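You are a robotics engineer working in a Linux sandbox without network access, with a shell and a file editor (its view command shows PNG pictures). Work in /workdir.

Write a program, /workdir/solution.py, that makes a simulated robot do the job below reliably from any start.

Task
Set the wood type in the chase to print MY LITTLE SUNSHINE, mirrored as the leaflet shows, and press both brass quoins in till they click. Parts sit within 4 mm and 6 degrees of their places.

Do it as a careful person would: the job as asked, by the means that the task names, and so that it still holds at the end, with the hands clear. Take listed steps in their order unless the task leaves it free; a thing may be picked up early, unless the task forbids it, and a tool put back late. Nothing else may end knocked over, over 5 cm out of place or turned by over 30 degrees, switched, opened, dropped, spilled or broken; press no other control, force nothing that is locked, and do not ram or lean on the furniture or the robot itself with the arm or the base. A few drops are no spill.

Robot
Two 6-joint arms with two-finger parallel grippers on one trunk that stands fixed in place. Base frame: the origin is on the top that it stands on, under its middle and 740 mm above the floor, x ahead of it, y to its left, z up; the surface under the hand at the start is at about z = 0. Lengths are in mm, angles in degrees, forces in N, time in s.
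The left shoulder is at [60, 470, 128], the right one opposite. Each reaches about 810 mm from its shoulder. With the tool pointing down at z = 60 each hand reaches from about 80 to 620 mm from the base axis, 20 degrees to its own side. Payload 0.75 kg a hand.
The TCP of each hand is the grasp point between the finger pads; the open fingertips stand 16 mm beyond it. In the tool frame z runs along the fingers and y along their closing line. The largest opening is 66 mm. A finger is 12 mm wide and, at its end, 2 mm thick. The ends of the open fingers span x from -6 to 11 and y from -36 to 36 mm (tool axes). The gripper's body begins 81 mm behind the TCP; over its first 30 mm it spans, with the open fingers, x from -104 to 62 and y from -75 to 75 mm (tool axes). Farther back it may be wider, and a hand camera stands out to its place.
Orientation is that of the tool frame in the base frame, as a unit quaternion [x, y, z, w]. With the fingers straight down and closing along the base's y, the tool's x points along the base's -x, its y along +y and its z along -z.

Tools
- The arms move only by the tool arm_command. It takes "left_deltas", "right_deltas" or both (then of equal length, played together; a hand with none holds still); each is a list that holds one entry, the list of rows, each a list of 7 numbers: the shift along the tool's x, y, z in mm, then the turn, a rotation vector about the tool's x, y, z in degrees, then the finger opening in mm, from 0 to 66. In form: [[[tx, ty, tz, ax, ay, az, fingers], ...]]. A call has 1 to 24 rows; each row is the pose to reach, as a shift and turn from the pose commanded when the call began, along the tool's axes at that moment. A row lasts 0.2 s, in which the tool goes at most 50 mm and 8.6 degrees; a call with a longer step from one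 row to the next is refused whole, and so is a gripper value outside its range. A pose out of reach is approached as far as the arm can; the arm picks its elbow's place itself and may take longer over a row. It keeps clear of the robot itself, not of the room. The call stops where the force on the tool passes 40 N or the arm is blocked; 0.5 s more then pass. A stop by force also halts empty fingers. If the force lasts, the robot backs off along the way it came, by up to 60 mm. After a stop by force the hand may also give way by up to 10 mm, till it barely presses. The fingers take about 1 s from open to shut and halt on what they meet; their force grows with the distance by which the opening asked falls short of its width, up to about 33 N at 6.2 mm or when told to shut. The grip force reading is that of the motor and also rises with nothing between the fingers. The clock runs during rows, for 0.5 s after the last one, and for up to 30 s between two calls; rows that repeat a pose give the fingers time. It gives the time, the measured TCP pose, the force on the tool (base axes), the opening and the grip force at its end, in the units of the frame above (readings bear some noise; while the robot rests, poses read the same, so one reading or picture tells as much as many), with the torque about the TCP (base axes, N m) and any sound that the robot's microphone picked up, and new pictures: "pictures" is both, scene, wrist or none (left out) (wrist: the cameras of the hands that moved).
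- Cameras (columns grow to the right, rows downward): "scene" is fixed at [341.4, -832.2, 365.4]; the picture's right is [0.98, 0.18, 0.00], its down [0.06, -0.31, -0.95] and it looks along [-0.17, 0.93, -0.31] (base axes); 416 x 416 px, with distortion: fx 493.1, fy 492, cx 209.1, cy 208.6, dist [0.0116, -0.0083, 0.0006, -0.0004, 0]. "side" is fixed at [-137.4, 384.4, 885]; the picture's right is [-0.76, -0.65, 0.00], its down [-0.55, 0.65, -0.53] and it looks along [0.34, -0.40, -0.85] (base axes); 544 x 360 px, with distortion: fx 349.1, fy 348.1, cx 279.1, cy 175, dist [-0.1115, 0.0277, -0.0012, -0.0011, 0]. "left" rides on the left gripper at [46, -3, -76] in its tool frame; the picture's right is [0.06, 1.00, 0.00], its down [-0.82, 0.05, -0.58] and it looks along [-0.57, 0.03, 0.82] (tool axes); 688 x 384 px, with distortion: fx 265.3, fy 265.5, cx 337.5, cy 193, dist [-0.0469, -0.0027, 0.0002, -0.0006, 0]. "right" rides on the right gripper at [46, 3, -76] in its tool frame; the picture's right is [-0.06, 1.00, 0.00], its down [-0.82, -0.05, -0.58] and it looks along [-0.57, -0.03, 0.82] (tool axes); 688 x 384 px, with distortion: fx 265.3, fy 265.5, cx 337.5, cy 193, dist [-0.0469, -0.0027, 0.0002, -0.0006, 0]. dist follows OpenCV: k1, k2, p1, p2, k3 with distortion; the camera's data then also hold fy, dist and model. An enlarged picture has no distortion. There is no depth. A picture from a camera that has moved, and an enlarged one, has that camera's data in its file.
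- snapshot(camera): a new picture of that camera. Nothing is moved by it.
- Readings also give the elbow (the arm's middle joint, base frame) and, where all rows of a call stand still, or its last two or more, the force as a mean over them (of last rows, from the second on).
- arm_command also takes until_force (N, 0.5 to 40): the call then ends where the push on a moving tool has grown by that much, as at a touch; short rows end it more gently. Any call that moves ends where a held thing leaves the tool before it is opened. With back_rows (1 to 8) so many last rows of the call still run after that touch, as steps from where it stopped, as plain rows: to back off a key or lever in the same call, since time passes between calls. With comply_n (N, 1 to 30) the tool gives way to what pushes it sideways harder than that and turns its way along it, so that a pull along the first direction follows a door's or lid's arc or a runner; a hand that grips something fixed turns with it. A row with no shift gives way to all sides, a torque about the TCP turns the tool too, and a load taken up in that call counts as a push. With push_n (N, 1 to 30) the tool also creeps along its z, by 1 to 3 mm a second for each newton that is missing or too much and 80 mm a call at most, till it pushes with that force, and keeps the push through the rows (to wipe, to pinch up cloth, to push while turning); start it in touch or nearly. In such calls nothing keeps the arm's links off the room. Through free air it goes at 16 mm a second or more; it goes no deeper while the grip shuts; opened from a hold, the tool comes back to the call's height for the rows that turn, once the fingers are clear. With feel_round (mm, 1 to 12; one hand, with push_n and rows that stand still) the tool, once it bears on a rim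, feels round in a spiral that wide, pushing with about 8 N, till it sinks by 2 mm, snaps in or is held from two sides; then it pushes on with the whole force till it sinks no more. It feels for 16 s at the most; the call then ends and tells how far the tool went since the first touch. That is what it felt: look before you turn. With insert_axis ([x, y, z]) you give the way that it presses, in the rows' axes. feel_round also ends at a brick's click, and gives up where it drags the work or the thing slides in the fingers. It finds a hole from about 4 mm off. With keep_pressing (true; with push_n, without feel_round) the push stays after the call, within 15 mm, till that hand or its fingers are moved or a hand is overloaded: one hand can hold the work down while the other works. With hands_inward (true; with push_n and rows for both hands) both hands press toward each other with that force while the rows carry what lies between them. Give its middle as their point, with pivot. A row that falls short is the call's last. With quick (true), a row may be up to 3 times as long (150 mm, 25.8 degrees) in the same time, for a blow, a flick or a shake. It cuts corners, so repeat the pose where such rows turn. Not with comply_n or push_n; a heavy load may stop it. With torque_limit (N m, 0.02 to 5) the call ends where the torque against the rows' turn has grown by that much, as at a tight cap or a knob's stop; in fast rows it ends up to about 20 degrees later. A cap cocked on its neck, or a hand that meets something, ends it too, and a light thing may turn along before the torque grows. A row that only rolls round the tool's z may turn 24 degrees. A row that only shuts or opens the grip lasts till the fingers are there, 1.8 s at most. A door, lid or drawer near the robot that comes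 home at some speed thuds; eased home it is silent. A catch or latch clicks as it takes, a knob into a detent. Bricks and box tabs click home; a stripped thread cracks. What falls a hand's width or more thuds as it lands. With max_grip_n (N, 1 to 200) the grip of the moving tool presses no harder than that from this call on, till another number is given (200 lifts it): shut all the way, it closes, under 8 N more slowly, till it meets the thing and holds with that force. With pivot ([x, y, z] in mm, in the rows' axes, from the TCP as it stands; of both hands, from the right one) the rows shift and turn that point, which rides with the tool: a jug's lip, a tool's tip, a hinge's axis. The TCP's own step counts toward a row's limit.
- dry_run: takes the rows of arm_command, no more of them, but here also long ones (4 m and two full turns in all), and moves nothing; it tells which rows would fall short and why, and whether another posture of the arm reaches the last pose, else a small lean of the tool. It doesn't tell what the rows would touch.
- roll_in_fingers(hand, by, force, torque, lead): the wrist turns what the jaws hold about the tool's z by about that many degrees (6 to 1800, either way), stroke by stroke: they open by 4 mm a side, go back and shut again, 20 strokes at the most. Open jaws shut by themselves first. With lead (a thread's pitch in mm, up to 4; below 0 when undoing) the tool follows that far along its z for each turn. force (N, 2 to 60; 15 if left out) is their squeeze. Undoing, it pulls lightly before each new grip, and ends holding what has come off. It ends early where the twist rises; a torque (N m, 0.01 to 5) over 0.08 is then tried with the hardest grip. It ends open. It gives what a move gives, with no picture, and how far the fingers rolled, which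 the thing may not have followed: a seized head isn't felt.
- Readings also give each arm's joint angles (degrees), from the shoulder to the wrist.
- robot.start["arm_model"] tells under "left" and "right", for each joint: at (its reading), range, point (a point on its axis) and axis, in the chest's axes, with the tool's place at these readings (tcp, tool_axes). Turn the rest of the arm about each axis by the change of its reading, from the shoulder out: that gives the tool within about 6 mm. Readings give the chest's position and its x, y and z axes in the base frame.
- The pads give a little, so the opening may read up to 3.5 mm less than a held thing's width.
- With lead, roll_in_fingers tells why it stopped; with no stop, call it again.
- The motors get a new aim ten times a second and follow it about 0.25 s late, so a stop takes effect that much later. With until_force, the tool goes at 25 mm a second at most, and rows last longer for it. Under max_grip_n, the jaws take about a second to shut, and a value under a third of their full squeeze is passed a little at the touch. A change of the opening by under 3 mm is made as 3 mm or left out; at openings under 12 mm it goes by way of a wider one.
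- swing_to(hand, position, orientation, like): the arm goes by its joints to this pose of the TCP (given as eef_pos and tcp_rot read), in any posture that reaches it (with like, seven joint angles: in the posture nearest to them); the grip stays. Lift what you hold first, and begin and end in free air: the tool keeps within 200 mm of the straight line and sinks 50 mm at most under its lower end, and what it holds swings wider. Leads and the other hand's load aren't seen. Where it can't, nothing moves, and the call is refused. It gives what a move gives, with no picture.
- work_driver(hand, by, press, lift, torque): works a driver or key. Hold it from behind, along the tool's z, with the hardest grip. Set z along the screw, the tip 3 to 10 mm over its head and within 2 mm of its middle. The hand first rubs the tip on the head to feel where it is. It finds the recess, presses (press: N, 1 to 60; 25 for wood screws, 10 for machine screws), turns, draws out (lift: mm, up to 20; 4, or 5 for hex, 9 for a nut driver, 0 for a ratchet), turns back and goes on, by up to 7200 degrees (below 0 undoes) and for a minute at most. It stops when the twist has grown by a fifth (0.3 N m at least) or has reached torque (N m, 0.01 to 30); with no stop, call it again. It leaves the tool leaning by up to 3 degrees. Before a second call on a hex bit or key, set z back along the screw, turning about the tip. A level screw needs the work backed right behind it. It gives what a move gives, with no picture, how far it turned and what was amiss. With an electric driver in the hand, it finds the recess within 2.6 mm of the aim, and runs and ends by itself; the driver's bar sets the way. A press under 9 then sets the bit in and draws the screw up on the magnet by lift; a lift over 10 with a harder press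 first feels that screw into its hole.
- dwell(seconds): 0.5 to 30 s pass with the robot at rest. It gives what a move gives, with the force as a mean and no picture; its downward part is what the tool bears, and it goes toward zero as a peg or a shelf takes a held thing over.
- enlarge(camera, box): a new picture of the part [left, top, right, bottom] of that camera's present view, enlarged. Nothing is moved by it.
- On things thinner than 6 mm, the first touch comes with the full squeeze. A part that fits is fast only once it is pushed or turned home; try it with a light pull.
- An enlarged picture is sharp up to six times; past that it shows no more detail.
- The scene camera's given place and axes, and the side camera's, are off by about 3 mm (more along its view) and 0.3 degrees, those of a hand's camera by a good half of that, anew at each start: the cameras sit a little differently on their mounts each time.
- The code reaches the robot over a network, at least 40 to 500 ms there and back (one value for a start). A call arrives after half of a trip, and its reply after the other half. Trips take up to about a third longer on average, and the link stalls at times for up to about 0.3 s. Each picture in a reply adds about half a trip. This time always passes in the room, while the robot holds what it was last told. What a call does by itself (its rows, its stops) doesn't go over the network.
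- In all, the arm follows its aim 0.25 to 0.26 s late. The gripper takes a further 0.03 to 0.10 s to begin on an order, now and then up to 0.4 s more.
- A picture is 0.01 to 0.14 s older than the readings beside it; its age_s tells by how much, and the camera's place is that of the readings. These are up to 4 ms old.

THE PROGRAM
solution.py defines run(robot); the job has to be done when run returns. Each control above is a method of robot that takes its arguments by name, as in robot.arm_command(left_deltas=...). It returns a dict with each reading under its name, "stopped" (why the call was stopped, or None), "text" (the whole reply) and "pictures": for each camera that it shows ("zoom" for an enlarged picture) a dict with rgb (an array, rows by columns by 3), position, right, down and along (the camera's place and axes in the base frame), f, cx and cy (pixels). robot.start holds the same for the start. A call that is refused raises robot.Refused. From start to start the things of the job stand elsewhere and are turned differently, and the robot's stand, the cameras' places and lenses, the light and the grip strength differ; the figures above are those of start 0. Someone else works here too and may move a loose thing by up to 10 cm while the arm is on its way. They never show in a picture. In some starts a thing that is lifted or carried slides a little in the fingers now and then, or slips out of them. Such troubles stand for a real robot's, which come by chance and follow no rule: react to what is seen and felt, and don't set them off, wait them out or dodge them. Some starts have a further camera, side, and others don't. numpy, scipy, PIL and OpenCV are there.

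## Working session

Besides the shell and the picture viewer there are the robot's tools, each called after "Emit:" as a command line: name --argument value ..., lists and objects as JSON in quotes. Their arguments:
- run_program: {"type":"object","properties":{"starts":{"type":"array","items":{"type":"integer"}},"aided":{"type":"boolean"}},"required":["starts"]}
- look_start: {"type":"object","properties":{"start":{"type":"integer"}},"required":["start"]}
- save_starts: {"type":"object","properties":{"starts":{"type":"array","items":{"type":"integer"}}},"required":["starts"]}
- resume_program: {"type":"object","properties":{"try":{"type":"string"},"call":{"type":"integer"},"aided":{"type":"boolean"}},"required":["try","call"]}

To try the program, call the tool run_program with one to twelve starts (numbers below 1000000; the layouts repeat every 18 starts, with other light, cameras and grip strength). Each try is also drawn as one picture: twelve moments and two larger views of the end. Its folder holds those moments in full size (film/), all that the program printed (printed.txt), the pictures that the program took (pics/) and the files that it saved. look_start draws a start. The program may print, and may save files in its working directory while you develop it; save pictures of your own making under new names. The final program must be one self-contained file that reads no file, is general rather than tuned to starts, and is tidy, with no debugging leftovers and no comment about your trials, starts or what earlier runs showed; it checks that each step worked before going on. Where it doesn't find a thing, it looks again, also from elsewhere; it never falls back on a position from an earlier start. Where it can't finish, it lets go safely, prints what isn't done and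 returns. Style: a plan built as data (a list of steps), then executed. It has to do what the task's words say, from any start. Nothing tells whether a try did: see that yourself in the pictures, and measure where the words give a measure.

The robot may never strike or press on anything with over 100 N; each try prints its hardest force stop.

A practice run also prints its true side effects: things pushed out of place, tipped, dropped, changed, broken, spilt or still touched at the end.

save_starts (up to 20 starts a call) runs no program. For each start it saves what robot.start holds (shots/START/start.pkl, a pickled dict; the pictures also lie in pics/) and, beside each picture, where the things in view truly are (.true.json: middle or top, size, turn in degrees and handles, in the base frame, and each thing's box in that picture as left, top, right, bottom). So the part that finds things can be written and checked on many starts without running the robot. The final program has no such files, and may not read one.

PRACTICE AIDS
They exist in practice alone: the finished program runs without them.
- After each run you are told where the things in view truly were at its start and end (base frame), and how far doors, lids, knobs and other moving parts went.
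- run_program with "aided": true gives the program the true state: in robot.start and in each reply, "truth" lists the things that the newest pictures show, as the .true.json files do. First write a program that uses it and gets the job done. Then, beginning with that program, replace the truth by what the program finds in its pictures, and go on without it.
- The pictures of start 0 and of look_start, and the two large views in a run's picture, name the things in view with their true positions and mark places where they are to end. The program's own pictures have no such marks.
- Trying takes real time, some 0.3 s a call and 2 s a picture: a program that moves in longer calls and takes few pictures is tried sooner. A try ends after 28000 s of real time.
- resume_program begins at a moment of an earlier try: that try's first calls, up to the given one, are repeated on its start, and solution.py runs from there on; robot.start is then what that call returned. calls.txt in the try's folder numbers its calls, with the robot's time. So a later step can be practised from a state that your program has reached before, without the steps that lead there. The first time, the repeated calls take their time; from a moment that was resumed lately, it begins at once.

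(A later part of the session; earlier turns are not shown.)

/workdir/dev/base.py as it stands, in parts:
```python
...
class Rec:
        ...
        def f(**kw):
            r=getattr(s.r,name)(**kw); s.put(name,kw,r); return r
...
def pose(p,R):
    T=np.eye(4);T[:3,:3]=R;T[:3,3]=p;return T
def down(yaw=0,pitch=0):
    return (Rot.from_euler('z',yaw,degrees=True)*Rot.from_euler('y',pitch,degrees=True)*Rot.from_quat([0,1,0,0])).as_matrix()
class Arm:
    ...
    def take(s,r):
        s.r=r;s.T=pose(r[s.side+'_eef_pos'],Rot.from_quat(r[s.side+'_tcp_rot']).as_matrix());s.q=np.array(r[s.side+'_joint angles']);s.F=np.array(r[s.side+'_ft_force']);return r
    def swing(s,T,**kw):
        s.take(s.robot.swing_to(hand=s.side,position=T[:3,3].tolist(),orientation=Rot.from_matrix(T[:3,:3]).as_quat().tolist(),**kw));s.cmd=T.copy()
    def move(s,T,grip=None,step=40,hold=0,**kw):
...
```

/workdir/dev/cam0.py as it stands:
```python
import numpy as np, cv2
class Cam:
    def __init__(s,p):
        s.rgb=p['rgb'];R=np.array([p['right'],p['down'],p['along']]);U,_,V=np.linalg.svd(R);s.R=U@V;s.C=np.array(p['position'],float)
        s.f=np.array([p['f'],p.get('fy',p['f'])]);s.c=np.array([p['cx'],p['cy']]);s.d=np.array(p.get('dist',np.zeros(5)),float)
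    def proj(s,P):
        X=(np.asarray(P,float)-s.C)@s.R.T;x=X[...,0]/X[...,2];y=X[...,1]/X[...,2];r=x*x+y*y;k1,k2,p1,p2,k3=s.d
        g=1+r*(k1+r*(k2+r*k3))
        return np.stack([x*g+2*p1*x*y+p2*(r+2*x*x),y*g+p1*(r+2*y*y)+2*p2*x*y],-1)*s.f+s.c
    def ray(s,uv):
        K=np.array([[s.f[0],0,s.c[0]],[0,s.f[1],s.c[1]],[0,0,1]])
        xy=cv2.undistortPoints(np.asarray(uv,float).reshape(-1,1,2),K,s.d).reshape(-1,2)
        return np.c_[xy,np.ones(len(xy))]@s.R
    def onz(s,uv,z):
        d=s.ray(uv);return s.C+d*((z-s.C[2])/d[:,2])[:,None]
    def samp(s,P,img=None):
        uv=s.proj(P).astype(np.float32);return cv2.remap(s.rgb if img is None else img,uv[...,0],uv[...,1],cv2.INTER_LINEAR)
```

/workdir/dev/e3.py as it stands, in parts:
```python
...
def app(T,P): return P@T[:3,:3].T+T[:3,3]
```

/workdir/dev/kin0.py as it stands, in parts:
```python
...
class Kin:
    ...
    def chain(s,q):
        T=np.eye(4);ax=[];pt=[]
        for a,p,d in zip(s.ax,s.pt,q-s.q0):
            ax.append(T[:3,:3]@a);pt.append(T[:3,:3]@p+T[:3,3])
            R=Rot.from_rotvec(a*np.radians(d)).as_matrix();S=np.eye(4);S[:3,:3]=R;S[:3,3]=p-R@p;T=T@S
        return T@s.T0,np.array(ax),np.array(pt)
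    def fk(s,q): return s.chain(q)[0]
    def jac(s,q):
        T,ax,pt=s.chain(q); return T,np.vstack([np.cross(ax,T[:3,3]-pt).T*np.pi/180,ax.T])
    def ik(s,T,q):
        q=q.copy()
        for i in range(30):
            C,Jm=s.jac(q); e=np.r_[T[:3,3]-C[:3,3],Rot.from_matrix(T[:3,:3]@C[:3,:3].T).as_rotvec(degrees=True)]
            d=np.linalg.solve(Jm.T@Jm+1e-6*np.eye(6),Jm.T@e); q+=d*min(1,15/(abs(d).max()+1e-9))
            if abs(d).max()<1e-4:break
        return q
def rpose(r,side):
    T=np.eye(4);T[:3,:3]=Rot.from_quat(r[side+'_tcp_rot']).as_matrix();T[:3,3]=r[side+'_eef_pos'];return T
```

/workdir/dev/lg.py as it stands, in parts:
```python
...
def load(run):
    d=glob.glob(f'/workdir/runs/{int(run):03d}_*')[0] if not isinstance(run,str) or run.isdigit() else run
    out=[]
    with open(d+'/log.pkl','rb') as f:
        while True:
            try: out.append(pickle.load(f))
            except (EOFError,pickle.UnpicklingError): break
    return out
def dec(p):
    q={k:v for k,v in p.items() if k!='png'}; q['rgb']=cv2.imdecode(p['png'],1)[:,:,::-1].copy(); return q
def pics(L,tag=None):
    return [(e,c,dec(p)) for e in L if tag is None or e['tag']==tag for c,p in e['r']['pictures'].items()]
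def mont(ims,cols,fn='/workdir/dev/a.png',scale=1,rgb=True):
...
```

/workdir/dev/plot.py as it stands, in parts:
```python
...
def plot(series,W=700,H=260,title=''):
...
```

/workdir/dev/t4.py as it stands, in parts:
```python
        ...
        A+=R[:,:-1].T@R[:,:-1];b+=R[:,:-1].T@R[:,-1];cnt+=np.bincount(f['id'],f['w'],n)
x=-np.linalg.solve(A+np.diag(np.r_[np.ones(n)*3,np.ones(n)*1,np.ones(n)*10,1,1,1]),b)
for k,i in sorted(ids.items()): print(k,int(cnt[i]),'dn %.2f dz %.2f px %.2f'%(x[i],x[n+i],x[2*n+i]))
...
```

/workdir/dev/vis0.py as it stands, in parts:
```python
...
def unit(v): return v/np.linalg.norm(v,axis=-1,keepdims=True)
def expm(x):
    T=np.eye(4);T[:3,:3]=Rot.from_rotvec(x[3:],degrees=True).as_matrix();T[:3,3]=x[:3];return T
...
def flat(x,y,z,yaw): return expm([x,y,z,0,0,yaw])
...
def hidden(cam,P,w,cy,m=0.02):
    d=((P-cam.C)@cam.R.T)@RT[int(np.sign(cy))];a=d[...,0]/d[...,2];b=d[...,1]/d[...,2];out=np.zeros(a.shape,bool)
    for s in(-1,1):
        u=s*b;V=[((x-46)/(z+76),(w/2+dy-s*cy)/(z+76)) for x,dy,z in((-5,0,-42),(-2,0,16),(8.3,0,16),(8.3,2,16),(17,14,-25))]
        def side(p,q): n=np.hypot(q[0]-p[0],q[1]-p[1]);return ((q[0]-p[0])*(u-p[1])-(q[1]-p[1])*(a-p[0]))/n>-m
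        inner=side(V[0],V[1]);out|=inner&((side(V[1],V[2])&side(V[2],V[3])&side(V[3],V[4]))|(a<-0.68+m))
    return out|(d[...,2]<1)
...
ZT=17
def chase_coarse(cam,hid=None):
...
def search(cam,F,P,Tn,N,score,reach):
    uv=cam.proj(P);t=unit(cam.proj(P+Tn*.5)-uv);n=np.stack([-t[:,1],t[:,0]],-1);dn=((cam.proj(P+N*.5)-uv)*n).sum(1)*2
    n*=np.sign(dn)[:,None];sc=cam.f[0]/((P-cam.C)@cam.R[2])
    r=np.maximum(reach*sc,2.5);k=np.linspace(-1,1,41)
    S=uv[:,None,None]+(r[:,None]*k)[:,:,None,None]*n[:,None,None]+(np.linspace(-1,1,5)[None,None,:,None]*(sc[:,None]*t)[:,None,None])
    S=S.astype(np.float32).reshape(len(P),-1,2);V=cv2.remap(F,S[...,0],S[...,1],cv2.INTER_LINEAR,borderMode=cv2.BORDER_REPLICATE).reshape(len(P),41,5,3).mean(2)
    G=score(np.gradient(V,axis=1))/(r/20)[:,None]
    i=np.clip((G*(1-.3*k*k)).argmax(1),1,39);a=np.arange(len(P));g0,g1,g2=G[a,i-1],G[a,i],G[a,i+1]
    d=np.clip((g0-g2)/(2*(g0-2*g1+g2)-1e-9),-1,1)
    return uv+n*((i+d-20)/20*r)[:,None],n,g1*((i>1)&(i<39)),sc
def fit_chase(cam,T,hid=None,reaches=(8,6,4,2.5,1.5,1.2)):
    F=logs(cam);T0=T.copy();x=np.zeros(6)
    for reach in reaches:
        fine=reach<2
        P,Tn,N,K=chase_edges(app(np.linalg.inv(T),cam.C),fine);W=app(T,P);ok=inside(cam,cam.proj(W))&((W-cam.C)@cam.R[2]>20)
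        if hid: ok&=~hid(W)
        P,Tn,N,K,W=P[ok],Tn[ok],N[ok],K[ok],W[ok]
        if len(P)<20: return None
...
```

```bash
cd /workdir/dev; python3 -c "
from lg import *;from vis0 import *
ims=[];q=[]
for run in ('006_start7','006_start10'):
    L=load('/workdir/runs/'+run)
    for e,c,p in pics(L):
        if c=='zoom' and ',' in e['tag']:
            n,x,y,t=e['tag'].split(',')
            im=p['rgb'][:,150:538].copy();cv2.putText(im,n,(5,30),0,1,(0,255,0),2)
            if t!='0' : q.append(im)
            elif n in('heart','o','r','a'): ims.append(im)
print(len(q),len(ims))
mont(q[:32]+ims[:8],8,scale=.5)
"
```

```text
30 16
```

View /workdir/dev/a.png

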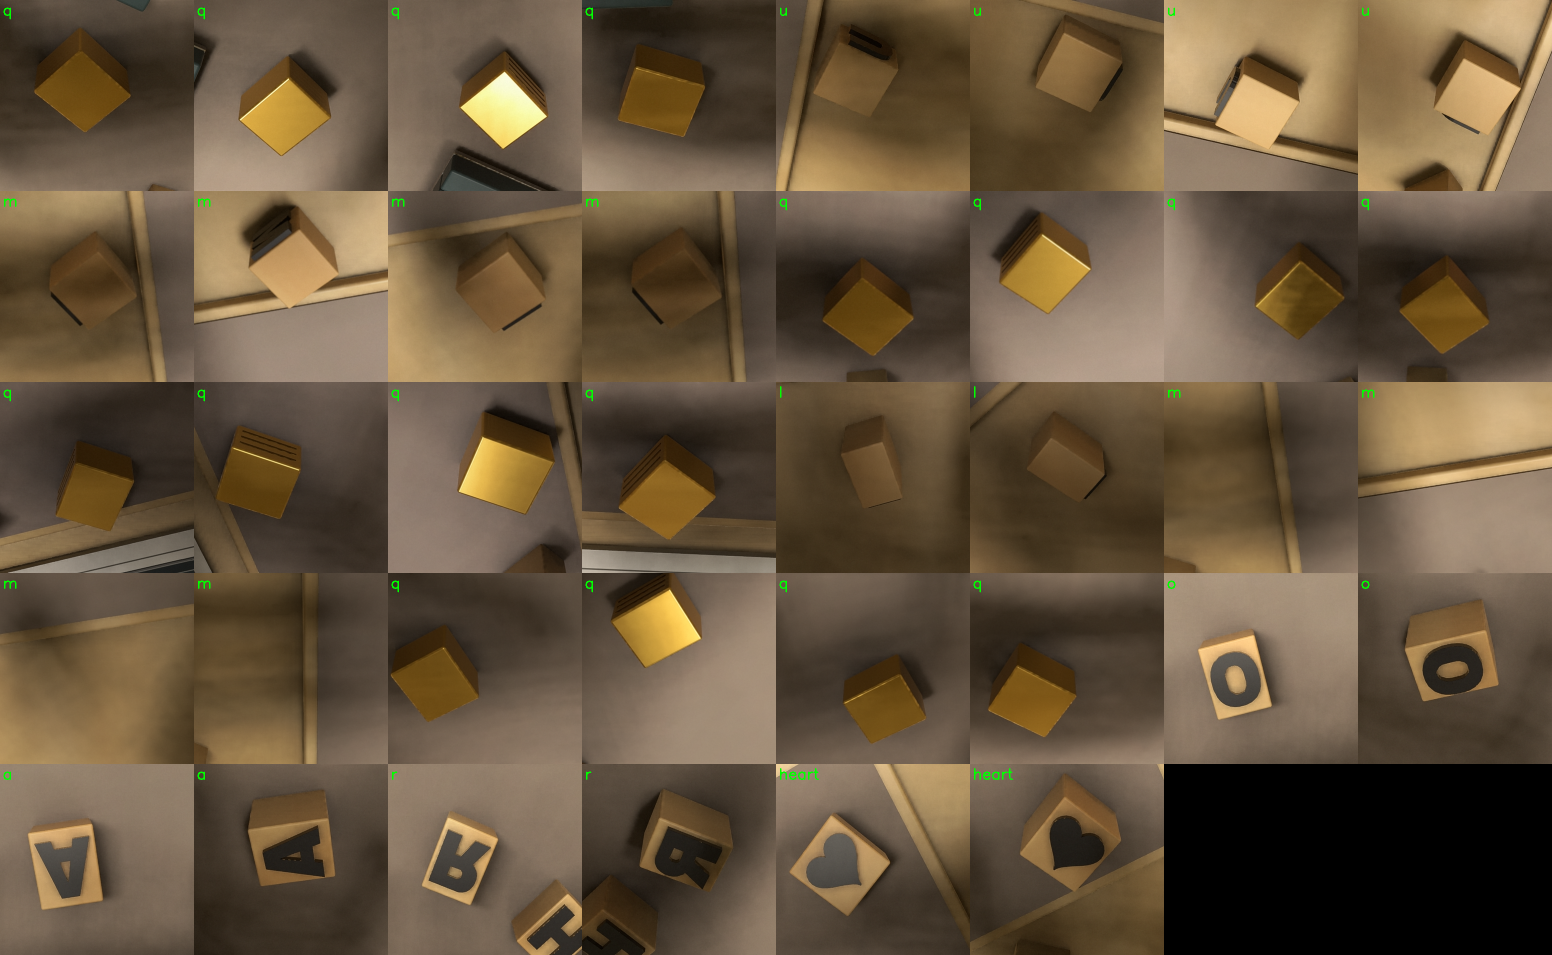

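```bash
cd /workdir/dev; python3 - <<'E'
s=open('vis0.py').read()
s=s.replace("""    d=np.clip((g0-g2)/(2*(g0-2*g1+g2)-1e-9),-1,1)
    return uv+n*((i+d-20)/20*r)[:,None],n,g1*((i>1)&(i<39)),sc""","""    d=np.clip((g0-g2)/(2*(g0-2*g1+g2)-1e-9),-1,1)
    m=uv+n*((i+d-20)/20*r)[:,None];g=g1*((i>1)&(i<39))
    if reach<2:
        k=np.linspace(-3,3,25)
        S=m[:,None,None]+k[None,:,None,None]*n[:,None,None]+(np.linspace(-1,1,5)[None,None,:,None]*(sc[:,None]*t)[:,None,None])
        S=S.astype(np.float32).reshape(len(P),-1,2);V=np.exp(cv2.remap(F,S[...,0],S[...,1],cv2.INTER_CUBIC,borderMode=cv2.BORDER_REPLICATE)).reshape(len(P),25,5,3).mean(2)
        G=(np.gradient(V,axis=1)**2).sum(-1);G=G/G.max(1,keepdims=True);G=np.clip(G-.4,0,None)
        m=m+n*((G*k).sum(1)/G.sum(1))[:,None]
    return m,n,g,sc""")
open('vis0.py','w').write(s)
E
cat > t5.py <<'E'
from lg import *;from vis0 import *;from kin0 import *
out={};ims=[]
for run in ('006_start7','006_start10'):
    L=load('/workdir/runs/'+run);D=[]
    for i,e in enumerate(L):
        if e['tag']=='chase' and e['name']=='snapshot':
            s=list(e['r']['pictures'])[0];cam=Cam(dec(e['r']['pictures'][s]));cy=3 if s=='right' else -3
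            hid=lambda P:hidden(cam,P,66,cy)
            b=chase_coarse(cam,hid);f=fit_chase(cam,flat(b[1],b[2],ZT,b[3]),hid)
            if f is None or f['good']<.6: print('bad',f and f['good']);continue
            D.append(f);f.update(side=s,r0=L[i-1]['r'],cam=cam,kw=L[i-2]['kw'],zoom=0)
            cam=Cam(dec(L[i+1]['r']['pictures']['zoom']));f=fit_chase(cam,f['T'],hid,(1.9,1.5,1.2))
            f.update(side=s,r0=L[i-1]['r'],cam=cam,kw=L[i-2]['kw'],zoom=1);D.append(f)
    print(np.array([f['good'] for f in D]))
    out[run]=dict(start=L[0]['r'],D=D)
pickle.dump(out,open('cal2.pkl','wb'))
E
python3 t5.py; python3 t2.py >/dev/null; sed -i "s/^ids={}/C.update(pickle.load(open('cal2.pkl','rb')))\nids={}/; s/Jg\[:,-3\]=\(.*\)\*.01;Jg\[:,-2:\]=f\['nn'\]/Jg[:,-3]=\1*.01;Jg[:,-2:]=f['nn']*cam.f[0]\/265/" t4.py; python3 t4.py | sed 's/np.float64//g'; sed 's/,1,1,1\]),b)/,1e9,1e9,1e9]),b)/; s/np.ones(n)\*10/np.ones(n)*1e4/' t4.py > t4b.py; python3 t4b.py | sed 's/np.float64//g'
```

```text
bad 0.5886524822695035
[0.84 0.69 0.84 0.65 0.92 0.66 0.85 0.71 0.91 0.69 0.89 0.67 0.89 0.89 0.94 0.84 0.87 0.67 0.71 0.74 0.74 0.6  0.85 0.74 0.87 0.58 0.87 0.91 0.76 0.65 0.66 0.61 0.83 0.45 0.83 0.67 0.76 0.41 0.87
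 0.83 0.85 0.91 0.8  0.72 0.84 0.55 0.74 0.89 0.78 0.59 0.82 0.83 0.85 0.58]
[0.69 0.88 0.79 0.73 0.91 0.76 0.88 0.87 0.81 0.68 0.88 0.57 0.88 0.86 0.89 0.75 0.74 0.61 0.75 0.52 0.84 0.78 0.94 0.93 0.84 0.59 0.89 0.88 0.85 0.51 0.84 0.62 0.84 0.69 0.8  0.54 0.73 0.61 0.92
 0.9  0.79 0.66 0.94 0.62 0.88 0.61 0.9  0.78 0.84 0.85 0.78 0.54 0.96 0.78 0.85 0.66]
(0, (12.6), 'lum', 0) 5211 dn -0.11 dz -0.34 px 0.09
(0, (12.6), 'red', 0) 14111 dn -0.11 dz -0.50 px 0.05
(0, (35.4), 'lum', 0) 10030 dn -0.36 dz -0.40 px 0.39
(0, (35.4), 'red', 0) 7302 dn -0.30 dz -0.33 px 0.15
(0, (44.0), 'red', 0) 27437 dn 0.08 dz -0.28 px -0.47
(0, (53.8), 'lum', 0) 3143 dn 0.05 dz 1.05 px 0.44
(0, (53.8), 'red', 0) 19972 dn 0.10 dz 0.20 px 0.02
(1, (-100.0), 'red', 1) 1566 dn 0.04 dz 0.10 px 0.42
(1, (57.2), 'lum', 0) 697 dn -0.02 dz -0.31 px 0.23
(1, (57.2), 'red', 0) 596 dn -0.04 dz -0.13 px 0.35
(1, (64.2), 'lum', 0) 764 dn -0.10 dz -0.27 px 0.29
(1, (64.2), 'red', 0) 578 dn 0.04 dz 0.09 px 0.07
(1, (100.0), 'red', 0) 5409 dn -0.06 dz -0.01 px -0.32
(1, 110, 'lum', 0) 3333 dn -0.33 dz 0.69 px 0.22
(1, 110, 'red', 0) 8113 dn -0.00 dz 0.44 px -0.08
[ 2.76 -0.24  4.01]
(0, (12.6), 'lum', 0) 5211 dn -0.12 dz -0.01 px 0.02
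(0, (12.6), 'red', 0) 14111 dn -0.10 dz -0.08 px 0.03
(0, (35.4), 'lum', 0) 10030 dn -0.21 dz -0.09 px 0.04
(0, (35.4), 'red', 0) 7302 dn -0.18 dz 0.15 px -0.00
(0, (44.0), 'red', 0) 27437 dn -0.18 dz 0.16 px -0.10
(0, (53.8), 'lum', 0) 3143 dn -0.02 dz 0.75 px 0.03
(0, (53.8), 'red', 0) 19972 dn 0.02 dz 0.78 px 0.08
(1, (-100.0), 'red', 1) 1566 dn 0.09 dz -0.04 px 0.01
(1, (57.2), 'lum', 0) 697 dn 0.05 dz -0.57 px 0.00
(1, (57.2), 'red', 0) 596 dn 0.10 dz -0.36 px 0.00
(1, (64.2), 'lum', 0) 764 dn -0.04 dz -0.61 px 0.00
(1, (64.2), 'red', 0) 578 dn 0.12 dz -0.50 px -0.00
(1, (100.0), 'red', 0) 5409 dn -0.04 dz -0.19 px -0.01
(1, 110, 'lum', 0) 3333 dn -0.01 dz 0.20 px 0.01
(1, 110, 'red', 0) 8113 dn 0.19 dz 0.41 px 0.01
[ 0. -0. -0.]
```

```bash
cd /workdir/dev; cat > t6.py <<'E'
from lg import *;from vis0 import *;from kin0 import *;from plot import *
from scipy.optimize import least_squares
import copy
C=pickle.load(open('cal.pkl','rb'));C2=pickle.load(open('cal2.pkl','rb'))
C['005_start7']['D']+=C2['006_start7']['D'];C['005_start10']['D']+=C2['006_start10']['D']
def logm(T): return np.r_[T[:3,3],Rot.from_matrix(T[:3,:3]).as_rotvec(degrees=True)]
TR={'005_start7':flat(250,0,17,0),'005_start10':flat(250,0,17,0),'005_start4':flat(300,-50,17,0)}
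def grav(K,q):
    T,ax,pt=K.chain(q);g=np.array([0,0,-1.])
    ms=[(1,(pt[1]+pt[2])/2,.8),(2,(pt[2]+pt[4])/2,.7),(4,app(T,np.array([0,0,-110.])),.9)]
    tau=np.zeros(6)
    for j,p,m in ms:
        for i in range(6 if j==4 else j+1+(j==2)): tau[i]+=ax[i]@np.cross(p-pt[i],g*m)*.00981
    return tau
DATA={}
for run,d in C.items():
  for s in('left','right'):
    K=Kin(d['start'],s);cy=3 if s=='right' else -3
    M=np.eye(4);M[:3,:3]=Rot.from_matrix(RT[np.sign(cy)].T).as_matrix();M[:3,3]=[46,cy,-76]
    rows=[]
    for f in d['D']:
        if f['side']!=s or f['n']<200 or f.get('zoom'): continue
        c=f['cam'];Tc=np.eye(4);Tc[:3,:3]=c.R.T;Tc[:3,3]=c.C
        Tr=Tc@np.linalg.inv(M);q=K.ik(Tr,np.array(f['r0'][s+'_joint angles'])[J])
        qc=K.ik(np.block([[Rot.from_quat(f['kw']['orientation']).as_matrix(),np.array(f['kw']['position'])[:,None]],[np.array([[0,0,0,1]])]]),q)
        P=f['P'].copy();P[(abs(P[:,0])>53)|(abs(P[:,1])>109),2]+=.7
        W=app(f['T'],P);Xc=app(np.linalg.inv(Tc),W)   # chase points in the camera frame
        def res(x):
            c2=copy.copy(c);c2.R=np.eye(3);c2.C=np.zeros(3);c2.f=c.f*(1+x[6]*.01);c2.c=c.c+x[7:9];c2.d=c.d+[x[9]*.01,0,0,0,0]
            return ((c2.proj(app(expm(x[:6]),Xc))-f['m'])*f['nn']).sum(1)*np.sqrt(f['w'])
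        r=res(np.zeros(10));Jm=np.stack([(res(e*.01)-r)/.01 for e in np.eye(10)],1)
        Q,R=np.linalg.qr(Jm)
        rows.append(dict(q=q,qc=qc,g=grav(K,q),R=R,r=Q.T@r,rest=r@r-((Q.T@r)**2).sum(),n=f['w'].sum(),Tcc=np.linalg.inv(Tc)@f['T']))
    DATA[run,s]=(K,M,rows)
pickle.dump(DATA,open('cal3.pkl','wb'))
for model in ('joint','joint+lens','joint+lens+sag','joint+lens+sag+lash','joint+lens+sag+geo'):
  print(model)
  for (run,s),(K,M,rows) in DATA.items():
    def res(x,show=False):
        o=[];K2=K
        if 'geo' in model: K2=copy.copy(K);K2.ax=unit(K.ax+x[36:54].reshape(6,3)*.01745);K2.pt=K.pt+x[54:72].reshape(6,3)
        for r in rows:
            q=r['q']+x[:6]
            if 'sag' in model:q=q+x[18:24]*r['g']
            if 'lash' in model:q=q+x[24:30]*np.sign(r['qc']-r['q'])
            T=K2.fk(q)@M@expm(x[6:12]*[1,1,1,.2,.2,.2])
            D=logm(np.linalg.inv(T)@TR[run]@expm(x[12:18]*[1,1,1,.1,.1,.1])@np.linalg.inv(r['Tcc']))
            v=r['R']@np.r_[D,x[30:34]*('lens' in model)]+r['r'];o.append(v/np.sqrt(r['n']))
        return np.r_[np.ravel(o),x*.05]
    n=72 if 'geo' in model else 36
    x=np.zeros(n)
    for it in range(4):
        r=res(x);Jm=np.stack([(res(x+e*.01)-r)/.01 for e in np.eye(n)],1);x=x-np.linalg.lstsq(Jm,r,rcond=None)[0]
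    e=res(x)[:-n].reshape(-1,10)
    print('  ',run[4:],s,'px rms %.2f'%np.sqrt((e**2).sum(1).mean()),'lens',x[30:34],*(['q',x[:6],'mount',x[6:12],'sag',x[18:24]] if model=='joint+lens+sag' else []),*([x[24:30]] if model.endswith('sag+lash') else []))
E
python3 t6.py
```

```text
joint
   start7 left px rms 0.43 lens [0. 0. 0. 0.]
   start7 right px rms 0.40 lens [0. 0. 0. 0.]
   start10 left px rms 0.37 lens [0. 0. 0. 0.]
   start10 right px rms 0.36 lens [0. 0. 0. 0.]
   start4 left px rms 0.29 lens [0. 0. 0. 0.]
   start4 right px rms 0.30 lens [0. 0. 0. 0.]
joint+lens
   start7 left px rms 0.33 lens [-0.31 -0.83 -3.3   0.24]
   start7 right px rms 0.37 lens [-0.54 -0.18 -0.59 -0.  ]
   start10 left px rms 0.34 lens [-0.13 -0.62 -1.93  0.03]
   start10 right px rms 0.34 lens [-0.44 -0.76 -1.58  0.  ]
   start4 left px rms 0.27 lens [ 0.38 -1.54 -1.72  0.23]
   start4 right px rms 0.29 lens [ 0.16 -0.39 -2.59  0.34]
joint+lens+sag
   start7 left px rms 0.32 lens [-0.42 -0.93 -3.27  0.25] q [ 0.62 -0.28  0.08 -2.27  0.69 -2.13] mount [1.57 0.15 0.72 3.82 0.19 0.35] sag [ 0.   -0.02  0.04 -0.02  0.18  0.01]
   start7 right px rms 0.36 lens [-0.56 -0.4  -0.67 -0.02] q [-0.98 -0.58  0.14  2.98 -0.12  1.52] mount [ 0.07 -0.54  1.05 -0.23 -0.37  0.1 ] sag [0.   0.01 0.01 0.01 0.13 0.08]
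   start10 left px rms 0.34 lens [-0.15 -0.64 -2.02  0.04] q [ 0.39 -0.18 -0.18 -0.84 -0.7   2.44] mount [ 1.04  1.06  4.8   2.48  0.68 -0.32] sag [ 0.   -0.    0.01  0.06  0.1  -0.04]
   start10 right px rms 0.34 lens [-0.36 -0.86 -1.43  0.01] q [-0.39 -0.13 -0.32  1.77 -0.38 -2.85] mount [ 0.71  0.13 -0.65  0.23 -0.37 -1.1 ] sag [-0.    0.01 -0.02 -0.06  0.06  0.04]
   start4 left px rms 0.27 lens [ 0.54 -1.77 -1.22  0.25] q [ 1.34 -0.31 -0.25 -3.37 -0.68  0.15] mount [-1.5   0.79 -1.03  0.43 -0.24  0.09] sag [-0.    0.02 -0.06  0.41  0.26 -0.05]
   start4 right px rms 0.28 lens [ 0.15 -0.29 -2.58  0.4 ] q [-0.91  0.33 -0.06  2.5  -0.22  0.43] mount [ 1.61  2.29  1.93  1.58 -0.04 -0.25] sag [-0.   -0.03 -0.06 -0.05 -0.02  0.01]
joint+lens+sag+lash
   start7 left px rms 0.32 lens [-0.41 -0.86 -3.22  0.25] [-0.    0.2   0.01  0.    0.    0.01]
   start7 right px rms 0.35 lens [-0.42 -0.26 -0.83  0.02] [ 0.01 -0.    0.02 -0.01  0.   -0.  ]
   start10 left px rms 0.34 lens [-0.09 -0.69 -1.96  0.06] [ 0.    0.01  0.   -0.   -0.01  0.01]
   start10 right px rms 0.34 lens [-0.37 -0.84 -1.42  0.01] [-0.    0.01 -0.   -0.    0.   -0.01]
   start4 left px rms 0.26 lens [ 0.58 -1.71 -1.22  0.23] [ 0.   -0.01 -0.    0.01  0.    0.02]
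   start4 right px rms 0.27 lens [ 0.02 -0.39 -2.39  0.47] [-0.   -0.    0.02  0.    0.   -0.01]
joint+lens+sag+geo
   start7 left px rms 0.31 lens [-0.11 -0.9  -2.6   0.23]
   start7 right px rms 0.35 lens [-0.26 -0.35 -0.03 -0.04]
   start10 left px rms 0.31 lens [ 0.01 -0.48 -1.03 -0.  ]
   start10 right px rms 0.32 lens [-0.22 -0.88 -1.   -0.08]
   start4 left px rms 0.25 lens [ 0.82 -1.68 -0.61  0.27]
   start4 right px rms 0.26 lens [ 0.44 -0.31 -1.82  0.36]
```

```bash
cd /workdir; cat > dev/e4.py <<'E'
def run(robot):
    robot=Rec(robot)
    rng=np.random.default_rng(1)
    A={'left':Arm(robot,'left'),'right':Arm(robot,'right')}
    K={s:Kin(robot.start,s) for s in A}
    home={'left':pose([250,360,250],down()),'right':pose([250,-360,250],down())}
    for s in A: A[s].swing(home[s])
    robot.tag='shape';a=A['right']
    for yaw in (0,-90):
        a.swing(pose([260,-100,70],down(yaw)));a.take(robot.dwell(seconds=2))
        uv=Cam(robot.start['pictures']['scene']).proj([260,-100,170]);robot.enlarge(camera='scene',box=[int(uv[0]-110),int(uv[1]-110),int(uv[0]+110),int(uv[1]+110)])
    a.swing(home['right'])
    for s,p in (('right',[250,-30,110]),('right',[300,-280,110]),('left',[280,0,110])):
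        a=A[s];k=K[s];a.swing(pose(p,down(0)));q0=k.ik(a.cmd,a.q[J]);robot.tag='id'
        def cmd(qs):
            rows=[]
            for q in qs:
                D=np.linalg.inv(a.cmd)@k.fk(q);rows.append([*D[:3,3],*Rot.from_matrix(D[:3,:3]).as_rotvec(degrees=True),66])
            robot.tag=('id',s,np.array(qs));a.take(robot.arm_command(**{s+'_deltas':[np.array(rows).tolist()]}));a.cmd=k.fk(qs[-1])
        h=np.array([.25,1.2,.7,.25,.3,.25])
        for lev in (3,0,-3,0,1.5,1.7,2,1,0,-1,-1.5,-1.7,-2,0):
            q=q0+h*lev*[1,-.6,1,1,1,1] if False else q0+h*lev*np.array([1,1,-1,1,1,1])
            prev=k.ik(a.cmd,q0);cmd([prev+(q-prev)*t for t in (.34,.67,1)] if abs(q-prev).max()>1 else [q])
            for n in range(6): robot.tag=('id',s,None);a.take(robot.dwell(seconds=.5))
        a.swing(home[s])
E
cat dev/base.py dev/kin0.py dev/cam0.py dev/e4.py > solution.py; cd dev; cat > t7.py <<'E'
from lg import *;from vis0 import *
ims=[]
for s in range(18):
    st=pickle.load(open(f'../shots/{s}/start.pkl','rb'));c=Cam(st['pictures']['side'])
    b=chase_coarse(c);f=fit_chase(c,flat(b[1],b[2],ZT,b[3]));T=f['T'];ctr=c.onz(c.proj(T[:3,3]),18)[0];yaw=Rot.from_matrix(T[:3,:3]).as_rotvec(degrees=True)[2]
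    print(s,ctr[:2].round(0),round(yaw,1),round(f['good'],2),end=' | ')
    G=np.stack(np.meshgrid(np.arange(330,-280,-2.5),np.arange(470,-470,-2.5),[7.],indexing='ij'),-1)[:,:,0];im=c.samp(app(flat(ctr[0],ctr[1],0,yaw),G))
    cv2.putText(im,str(s),(5,20),0,.6,(0,255,0),2)
    for x in (215,-95): cv2.line(im,(0,int((330-x)/2.5)),(30,int((330-x)/2.5)),(255,0,0))
    for y in (330,-330): cv2.line(im,(int((470-y)/2.5),0),(int((470-y)/2.5),30),(255,0,0))
    ims.append(im)
mont(ims[:16],4)
E
python3 t7.py
```

```text
0 [201.  -1.] 0.6 0.78 | 1 [153.  -0.] 0.6 0.72 | 2 [298. -47.] -0.9 0.67 | 3 [248.   2.] 0.9 0.64 | 4 [300. -50.] -0.0 0.74 | 5 [250.  -3.] -0.1 0.73 | 6 [249.   5.] -1.5 0.8 | 7 [250.   1.] 0.7 0.75 | 8 [254.  -1.] -0.7 0.54 | 9 [253.   2.] -0.0 0.59 | 10 [246.   3.] 0.3 0.74 | 11 [251.   4.] -0.3 0.71 | 12 [252.   1.] 0.5 0.69 | 13 [148.   3.] 0.2 0.49 | 14 [255.   3.] -0.0 0.19 | 15 [249.   1.] 0.1 0.72 | 16 [253.   6.] 0.1 0.6 | 17 [206.  -3.] 0.7 0.6 | 
```

Emit:
run_program --starts '[7]'

```text
start 7: the program ran to its end; ended at 334 s after 309 calls; force stops 0; side effects: none; picture: runs/007_start7/film.png
truly, at the start (base frame, mm): letter m type block middle [382.0, -358.0, 10.0], turned -62.0 degrees; letter y type block middle [462.0, 66.0, 19.0], turned -39.0 degrees; blank spacing block middle [283.0, -255.0, 17.0], turned -49.0 degrees; letter l type block middle [178.0, 161.0, 19.0], turned -108.0 degrees; letter i type block middle [237.0, 359.0, 12.0], turned 45.0 degrees; letter t type block middle [371.0, -233.0, 19.0], turned 17.0 degrees; letter t type block middle [443.0, 129.0, 19.0], turned -20.0 degrees; letter l type block middle [244.0, 278.0, 19.0], turned -16.0 degrees; letter e type block middle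 [433.0, -94.0, 19.0], turned -80.0 degrees; letter s type block middle [392.0, -26.0, 19.0], turned -108.0 degrees; letter u type block middle [290.0, 356.0, 8.0], turned -4.0 degrees; letter n type block middle [118.0, -58.0, 12.0], turned 137.0 degrees; letter s type block middle [408.0, -187.0, 19.0], turned 79.0 degrees; letter h type block middle [392.0, 307.0, 19.0], turned 63.0 degrees; letter i type block middle [344.0, -47.0, 19.0], turned 78.0 degrees; letter n type block middle [300.0, -335.0, 19.0], turned -149.0 degrees
truly, at the end (base frame, mm): letter m type block middle [382.0, -358.0, 10.0], turned -62.0 degrees; letter y type block middle [462.0, 66.0, 19.0], turned -39.0 degrees; blank spacing block middle [283.0, -255.0, 17.0], turned -49.0 degrees; letter l type block middle [178.0, 161.0, 19.0], turned -108.0 degrees; letter i type block middle [237.0, 359.0, 12.0], turned 45.0 degrees; letter t type block middle [371.0, -233.0, 19.0], turned 17.0 degrees; letter t type block middle [443.0, 129.0, 19.0], turned -20.0 degrees; letter l type block middle [244.0, 278.0, 19.0], turned -16.0 degrees; letter e type block middle [433.0, -94.0, 19.0], turned -80.0 degrees; letter s type block middle [392.0, -26.0, 19.0], turned -108.0 degrees; letter u type block middle [290.0, 356.0, 8.0], turned -4.0 degrees; letter n type block middle [118.0, -58.0, 12.0], turned 137.0 degrees; letter s type block middle [408.0, -187.0, 19.0], turned 79.0 degrees; letter h type block middle [392.0, 307.0, 19.0], turned 63.0 degrees; letter i type block middle [344.0, -47.0, 19.0], turned 78.0 degrees; letter n type block middle [300.0, -335.0, 19.0], turned -149.0 degrees
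```

View /workdir/dev/a.png

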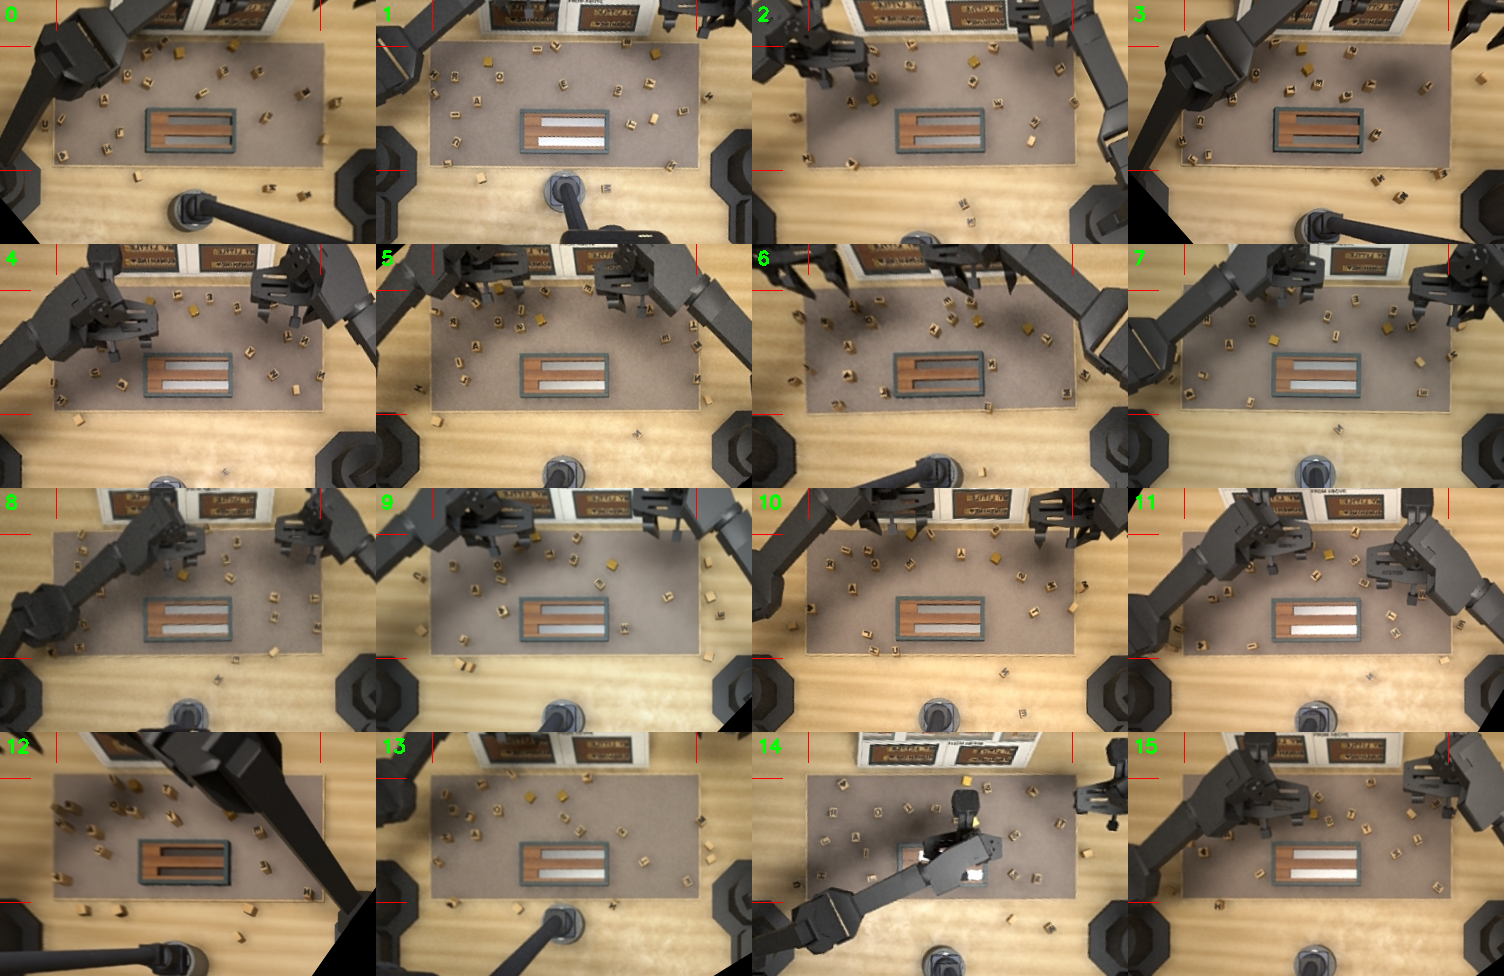

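```bash
cd /workdir/dev; cat >> kin0.py <<'E'
def qprec(K,r,s):
    q0=np.array(r[s+'_joint angles'])[J];T,Jm=K.jac(q0);R=rpose(r,s);_,ax,pt=K.chain(q0)
    Je=np.zeros((3,6));Je[:,:2]=np.cross(ax[:2],pt[2]-pt[:2]).T*np.pi/180
    e=np.r_[R[:3,3]-T[:3,3],Rot.from_matrix(R[:3,:3]@T[:3,:3].T).as_rotvec(degrees=True),np.zeros(6),r[s+'_elbow']-pt[2]]
    return q0+np.linalg.lstsq(np.vstack([Jm,np.eye(6),Je]),e,rcond=None)[0]
E
cat > t8.py <<'E'
from lg import *;from vis0 import *;from kin0 import *;from plot import *
L=load('/workdir/runs/007_start7');K={s:Kin(L[0]['r'],s) for s in('left','right')}
D=[];c=None
for e in L:
    if isinstance(e['tag'],tuple) and e['name']!='swing_to':
        _,s,qs=e['tag']
        if qs is not None:c=qs[-1]
        D.append((e['r']['t'],c,qprec(K[s],e['r'],s)))
t,c,q=map(np.array,zip(*D));n=len(t)//3;ims=[]
for j in (0,1,2,3,4):
    for k in (0,1):
        S=slice(k*n,(k+1)*n);ims.append(plot([(t[S],c[S,j]),(t[S],q[S,j])],760,190,'q%d'%j))
mont(ims,2)
ims=[]
for (e,_,p),yaw in zip(pics(L,'shape'),(0,-90)):
    cam=Cam(p);r=L[e['n']-1]['r'];T=K['right'].fk(qprec(K['right'],r,'right')+[-0.98,-0.58,0.14,2.98,-0.12,1.52])
    a=np.arange(-130,130,.5);z=np.arange(-220,30,.5);G=np.zeros((len(z),len(a),3));G[...,0 if yaw==0 else 1]=a;G[...,2]=z[:,None]
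    im=(255*(cam.samp(app(T,G))/255.)**.6).astype(np.uint8)
    for v in range(-100,101,50): cv2.line(im,((v+130)*2,0),((v+130)*2,500),(0,255,0));cv2.putText(im,str(v),((v+130)*2,495),0,.4,(255,0,0))
    for v in range(-200,1,50): cv2.line(im,(0,(v+220)*2),(520,(v+220)*2),(0,255,0));cv2.putText(im,str(v),(0,(v+220)*2),0,.4,(255,0,0))
    ims.append(im)
mont(ims,2,'b.png')
E
python3 t8.py
```

```text
(no output)
```

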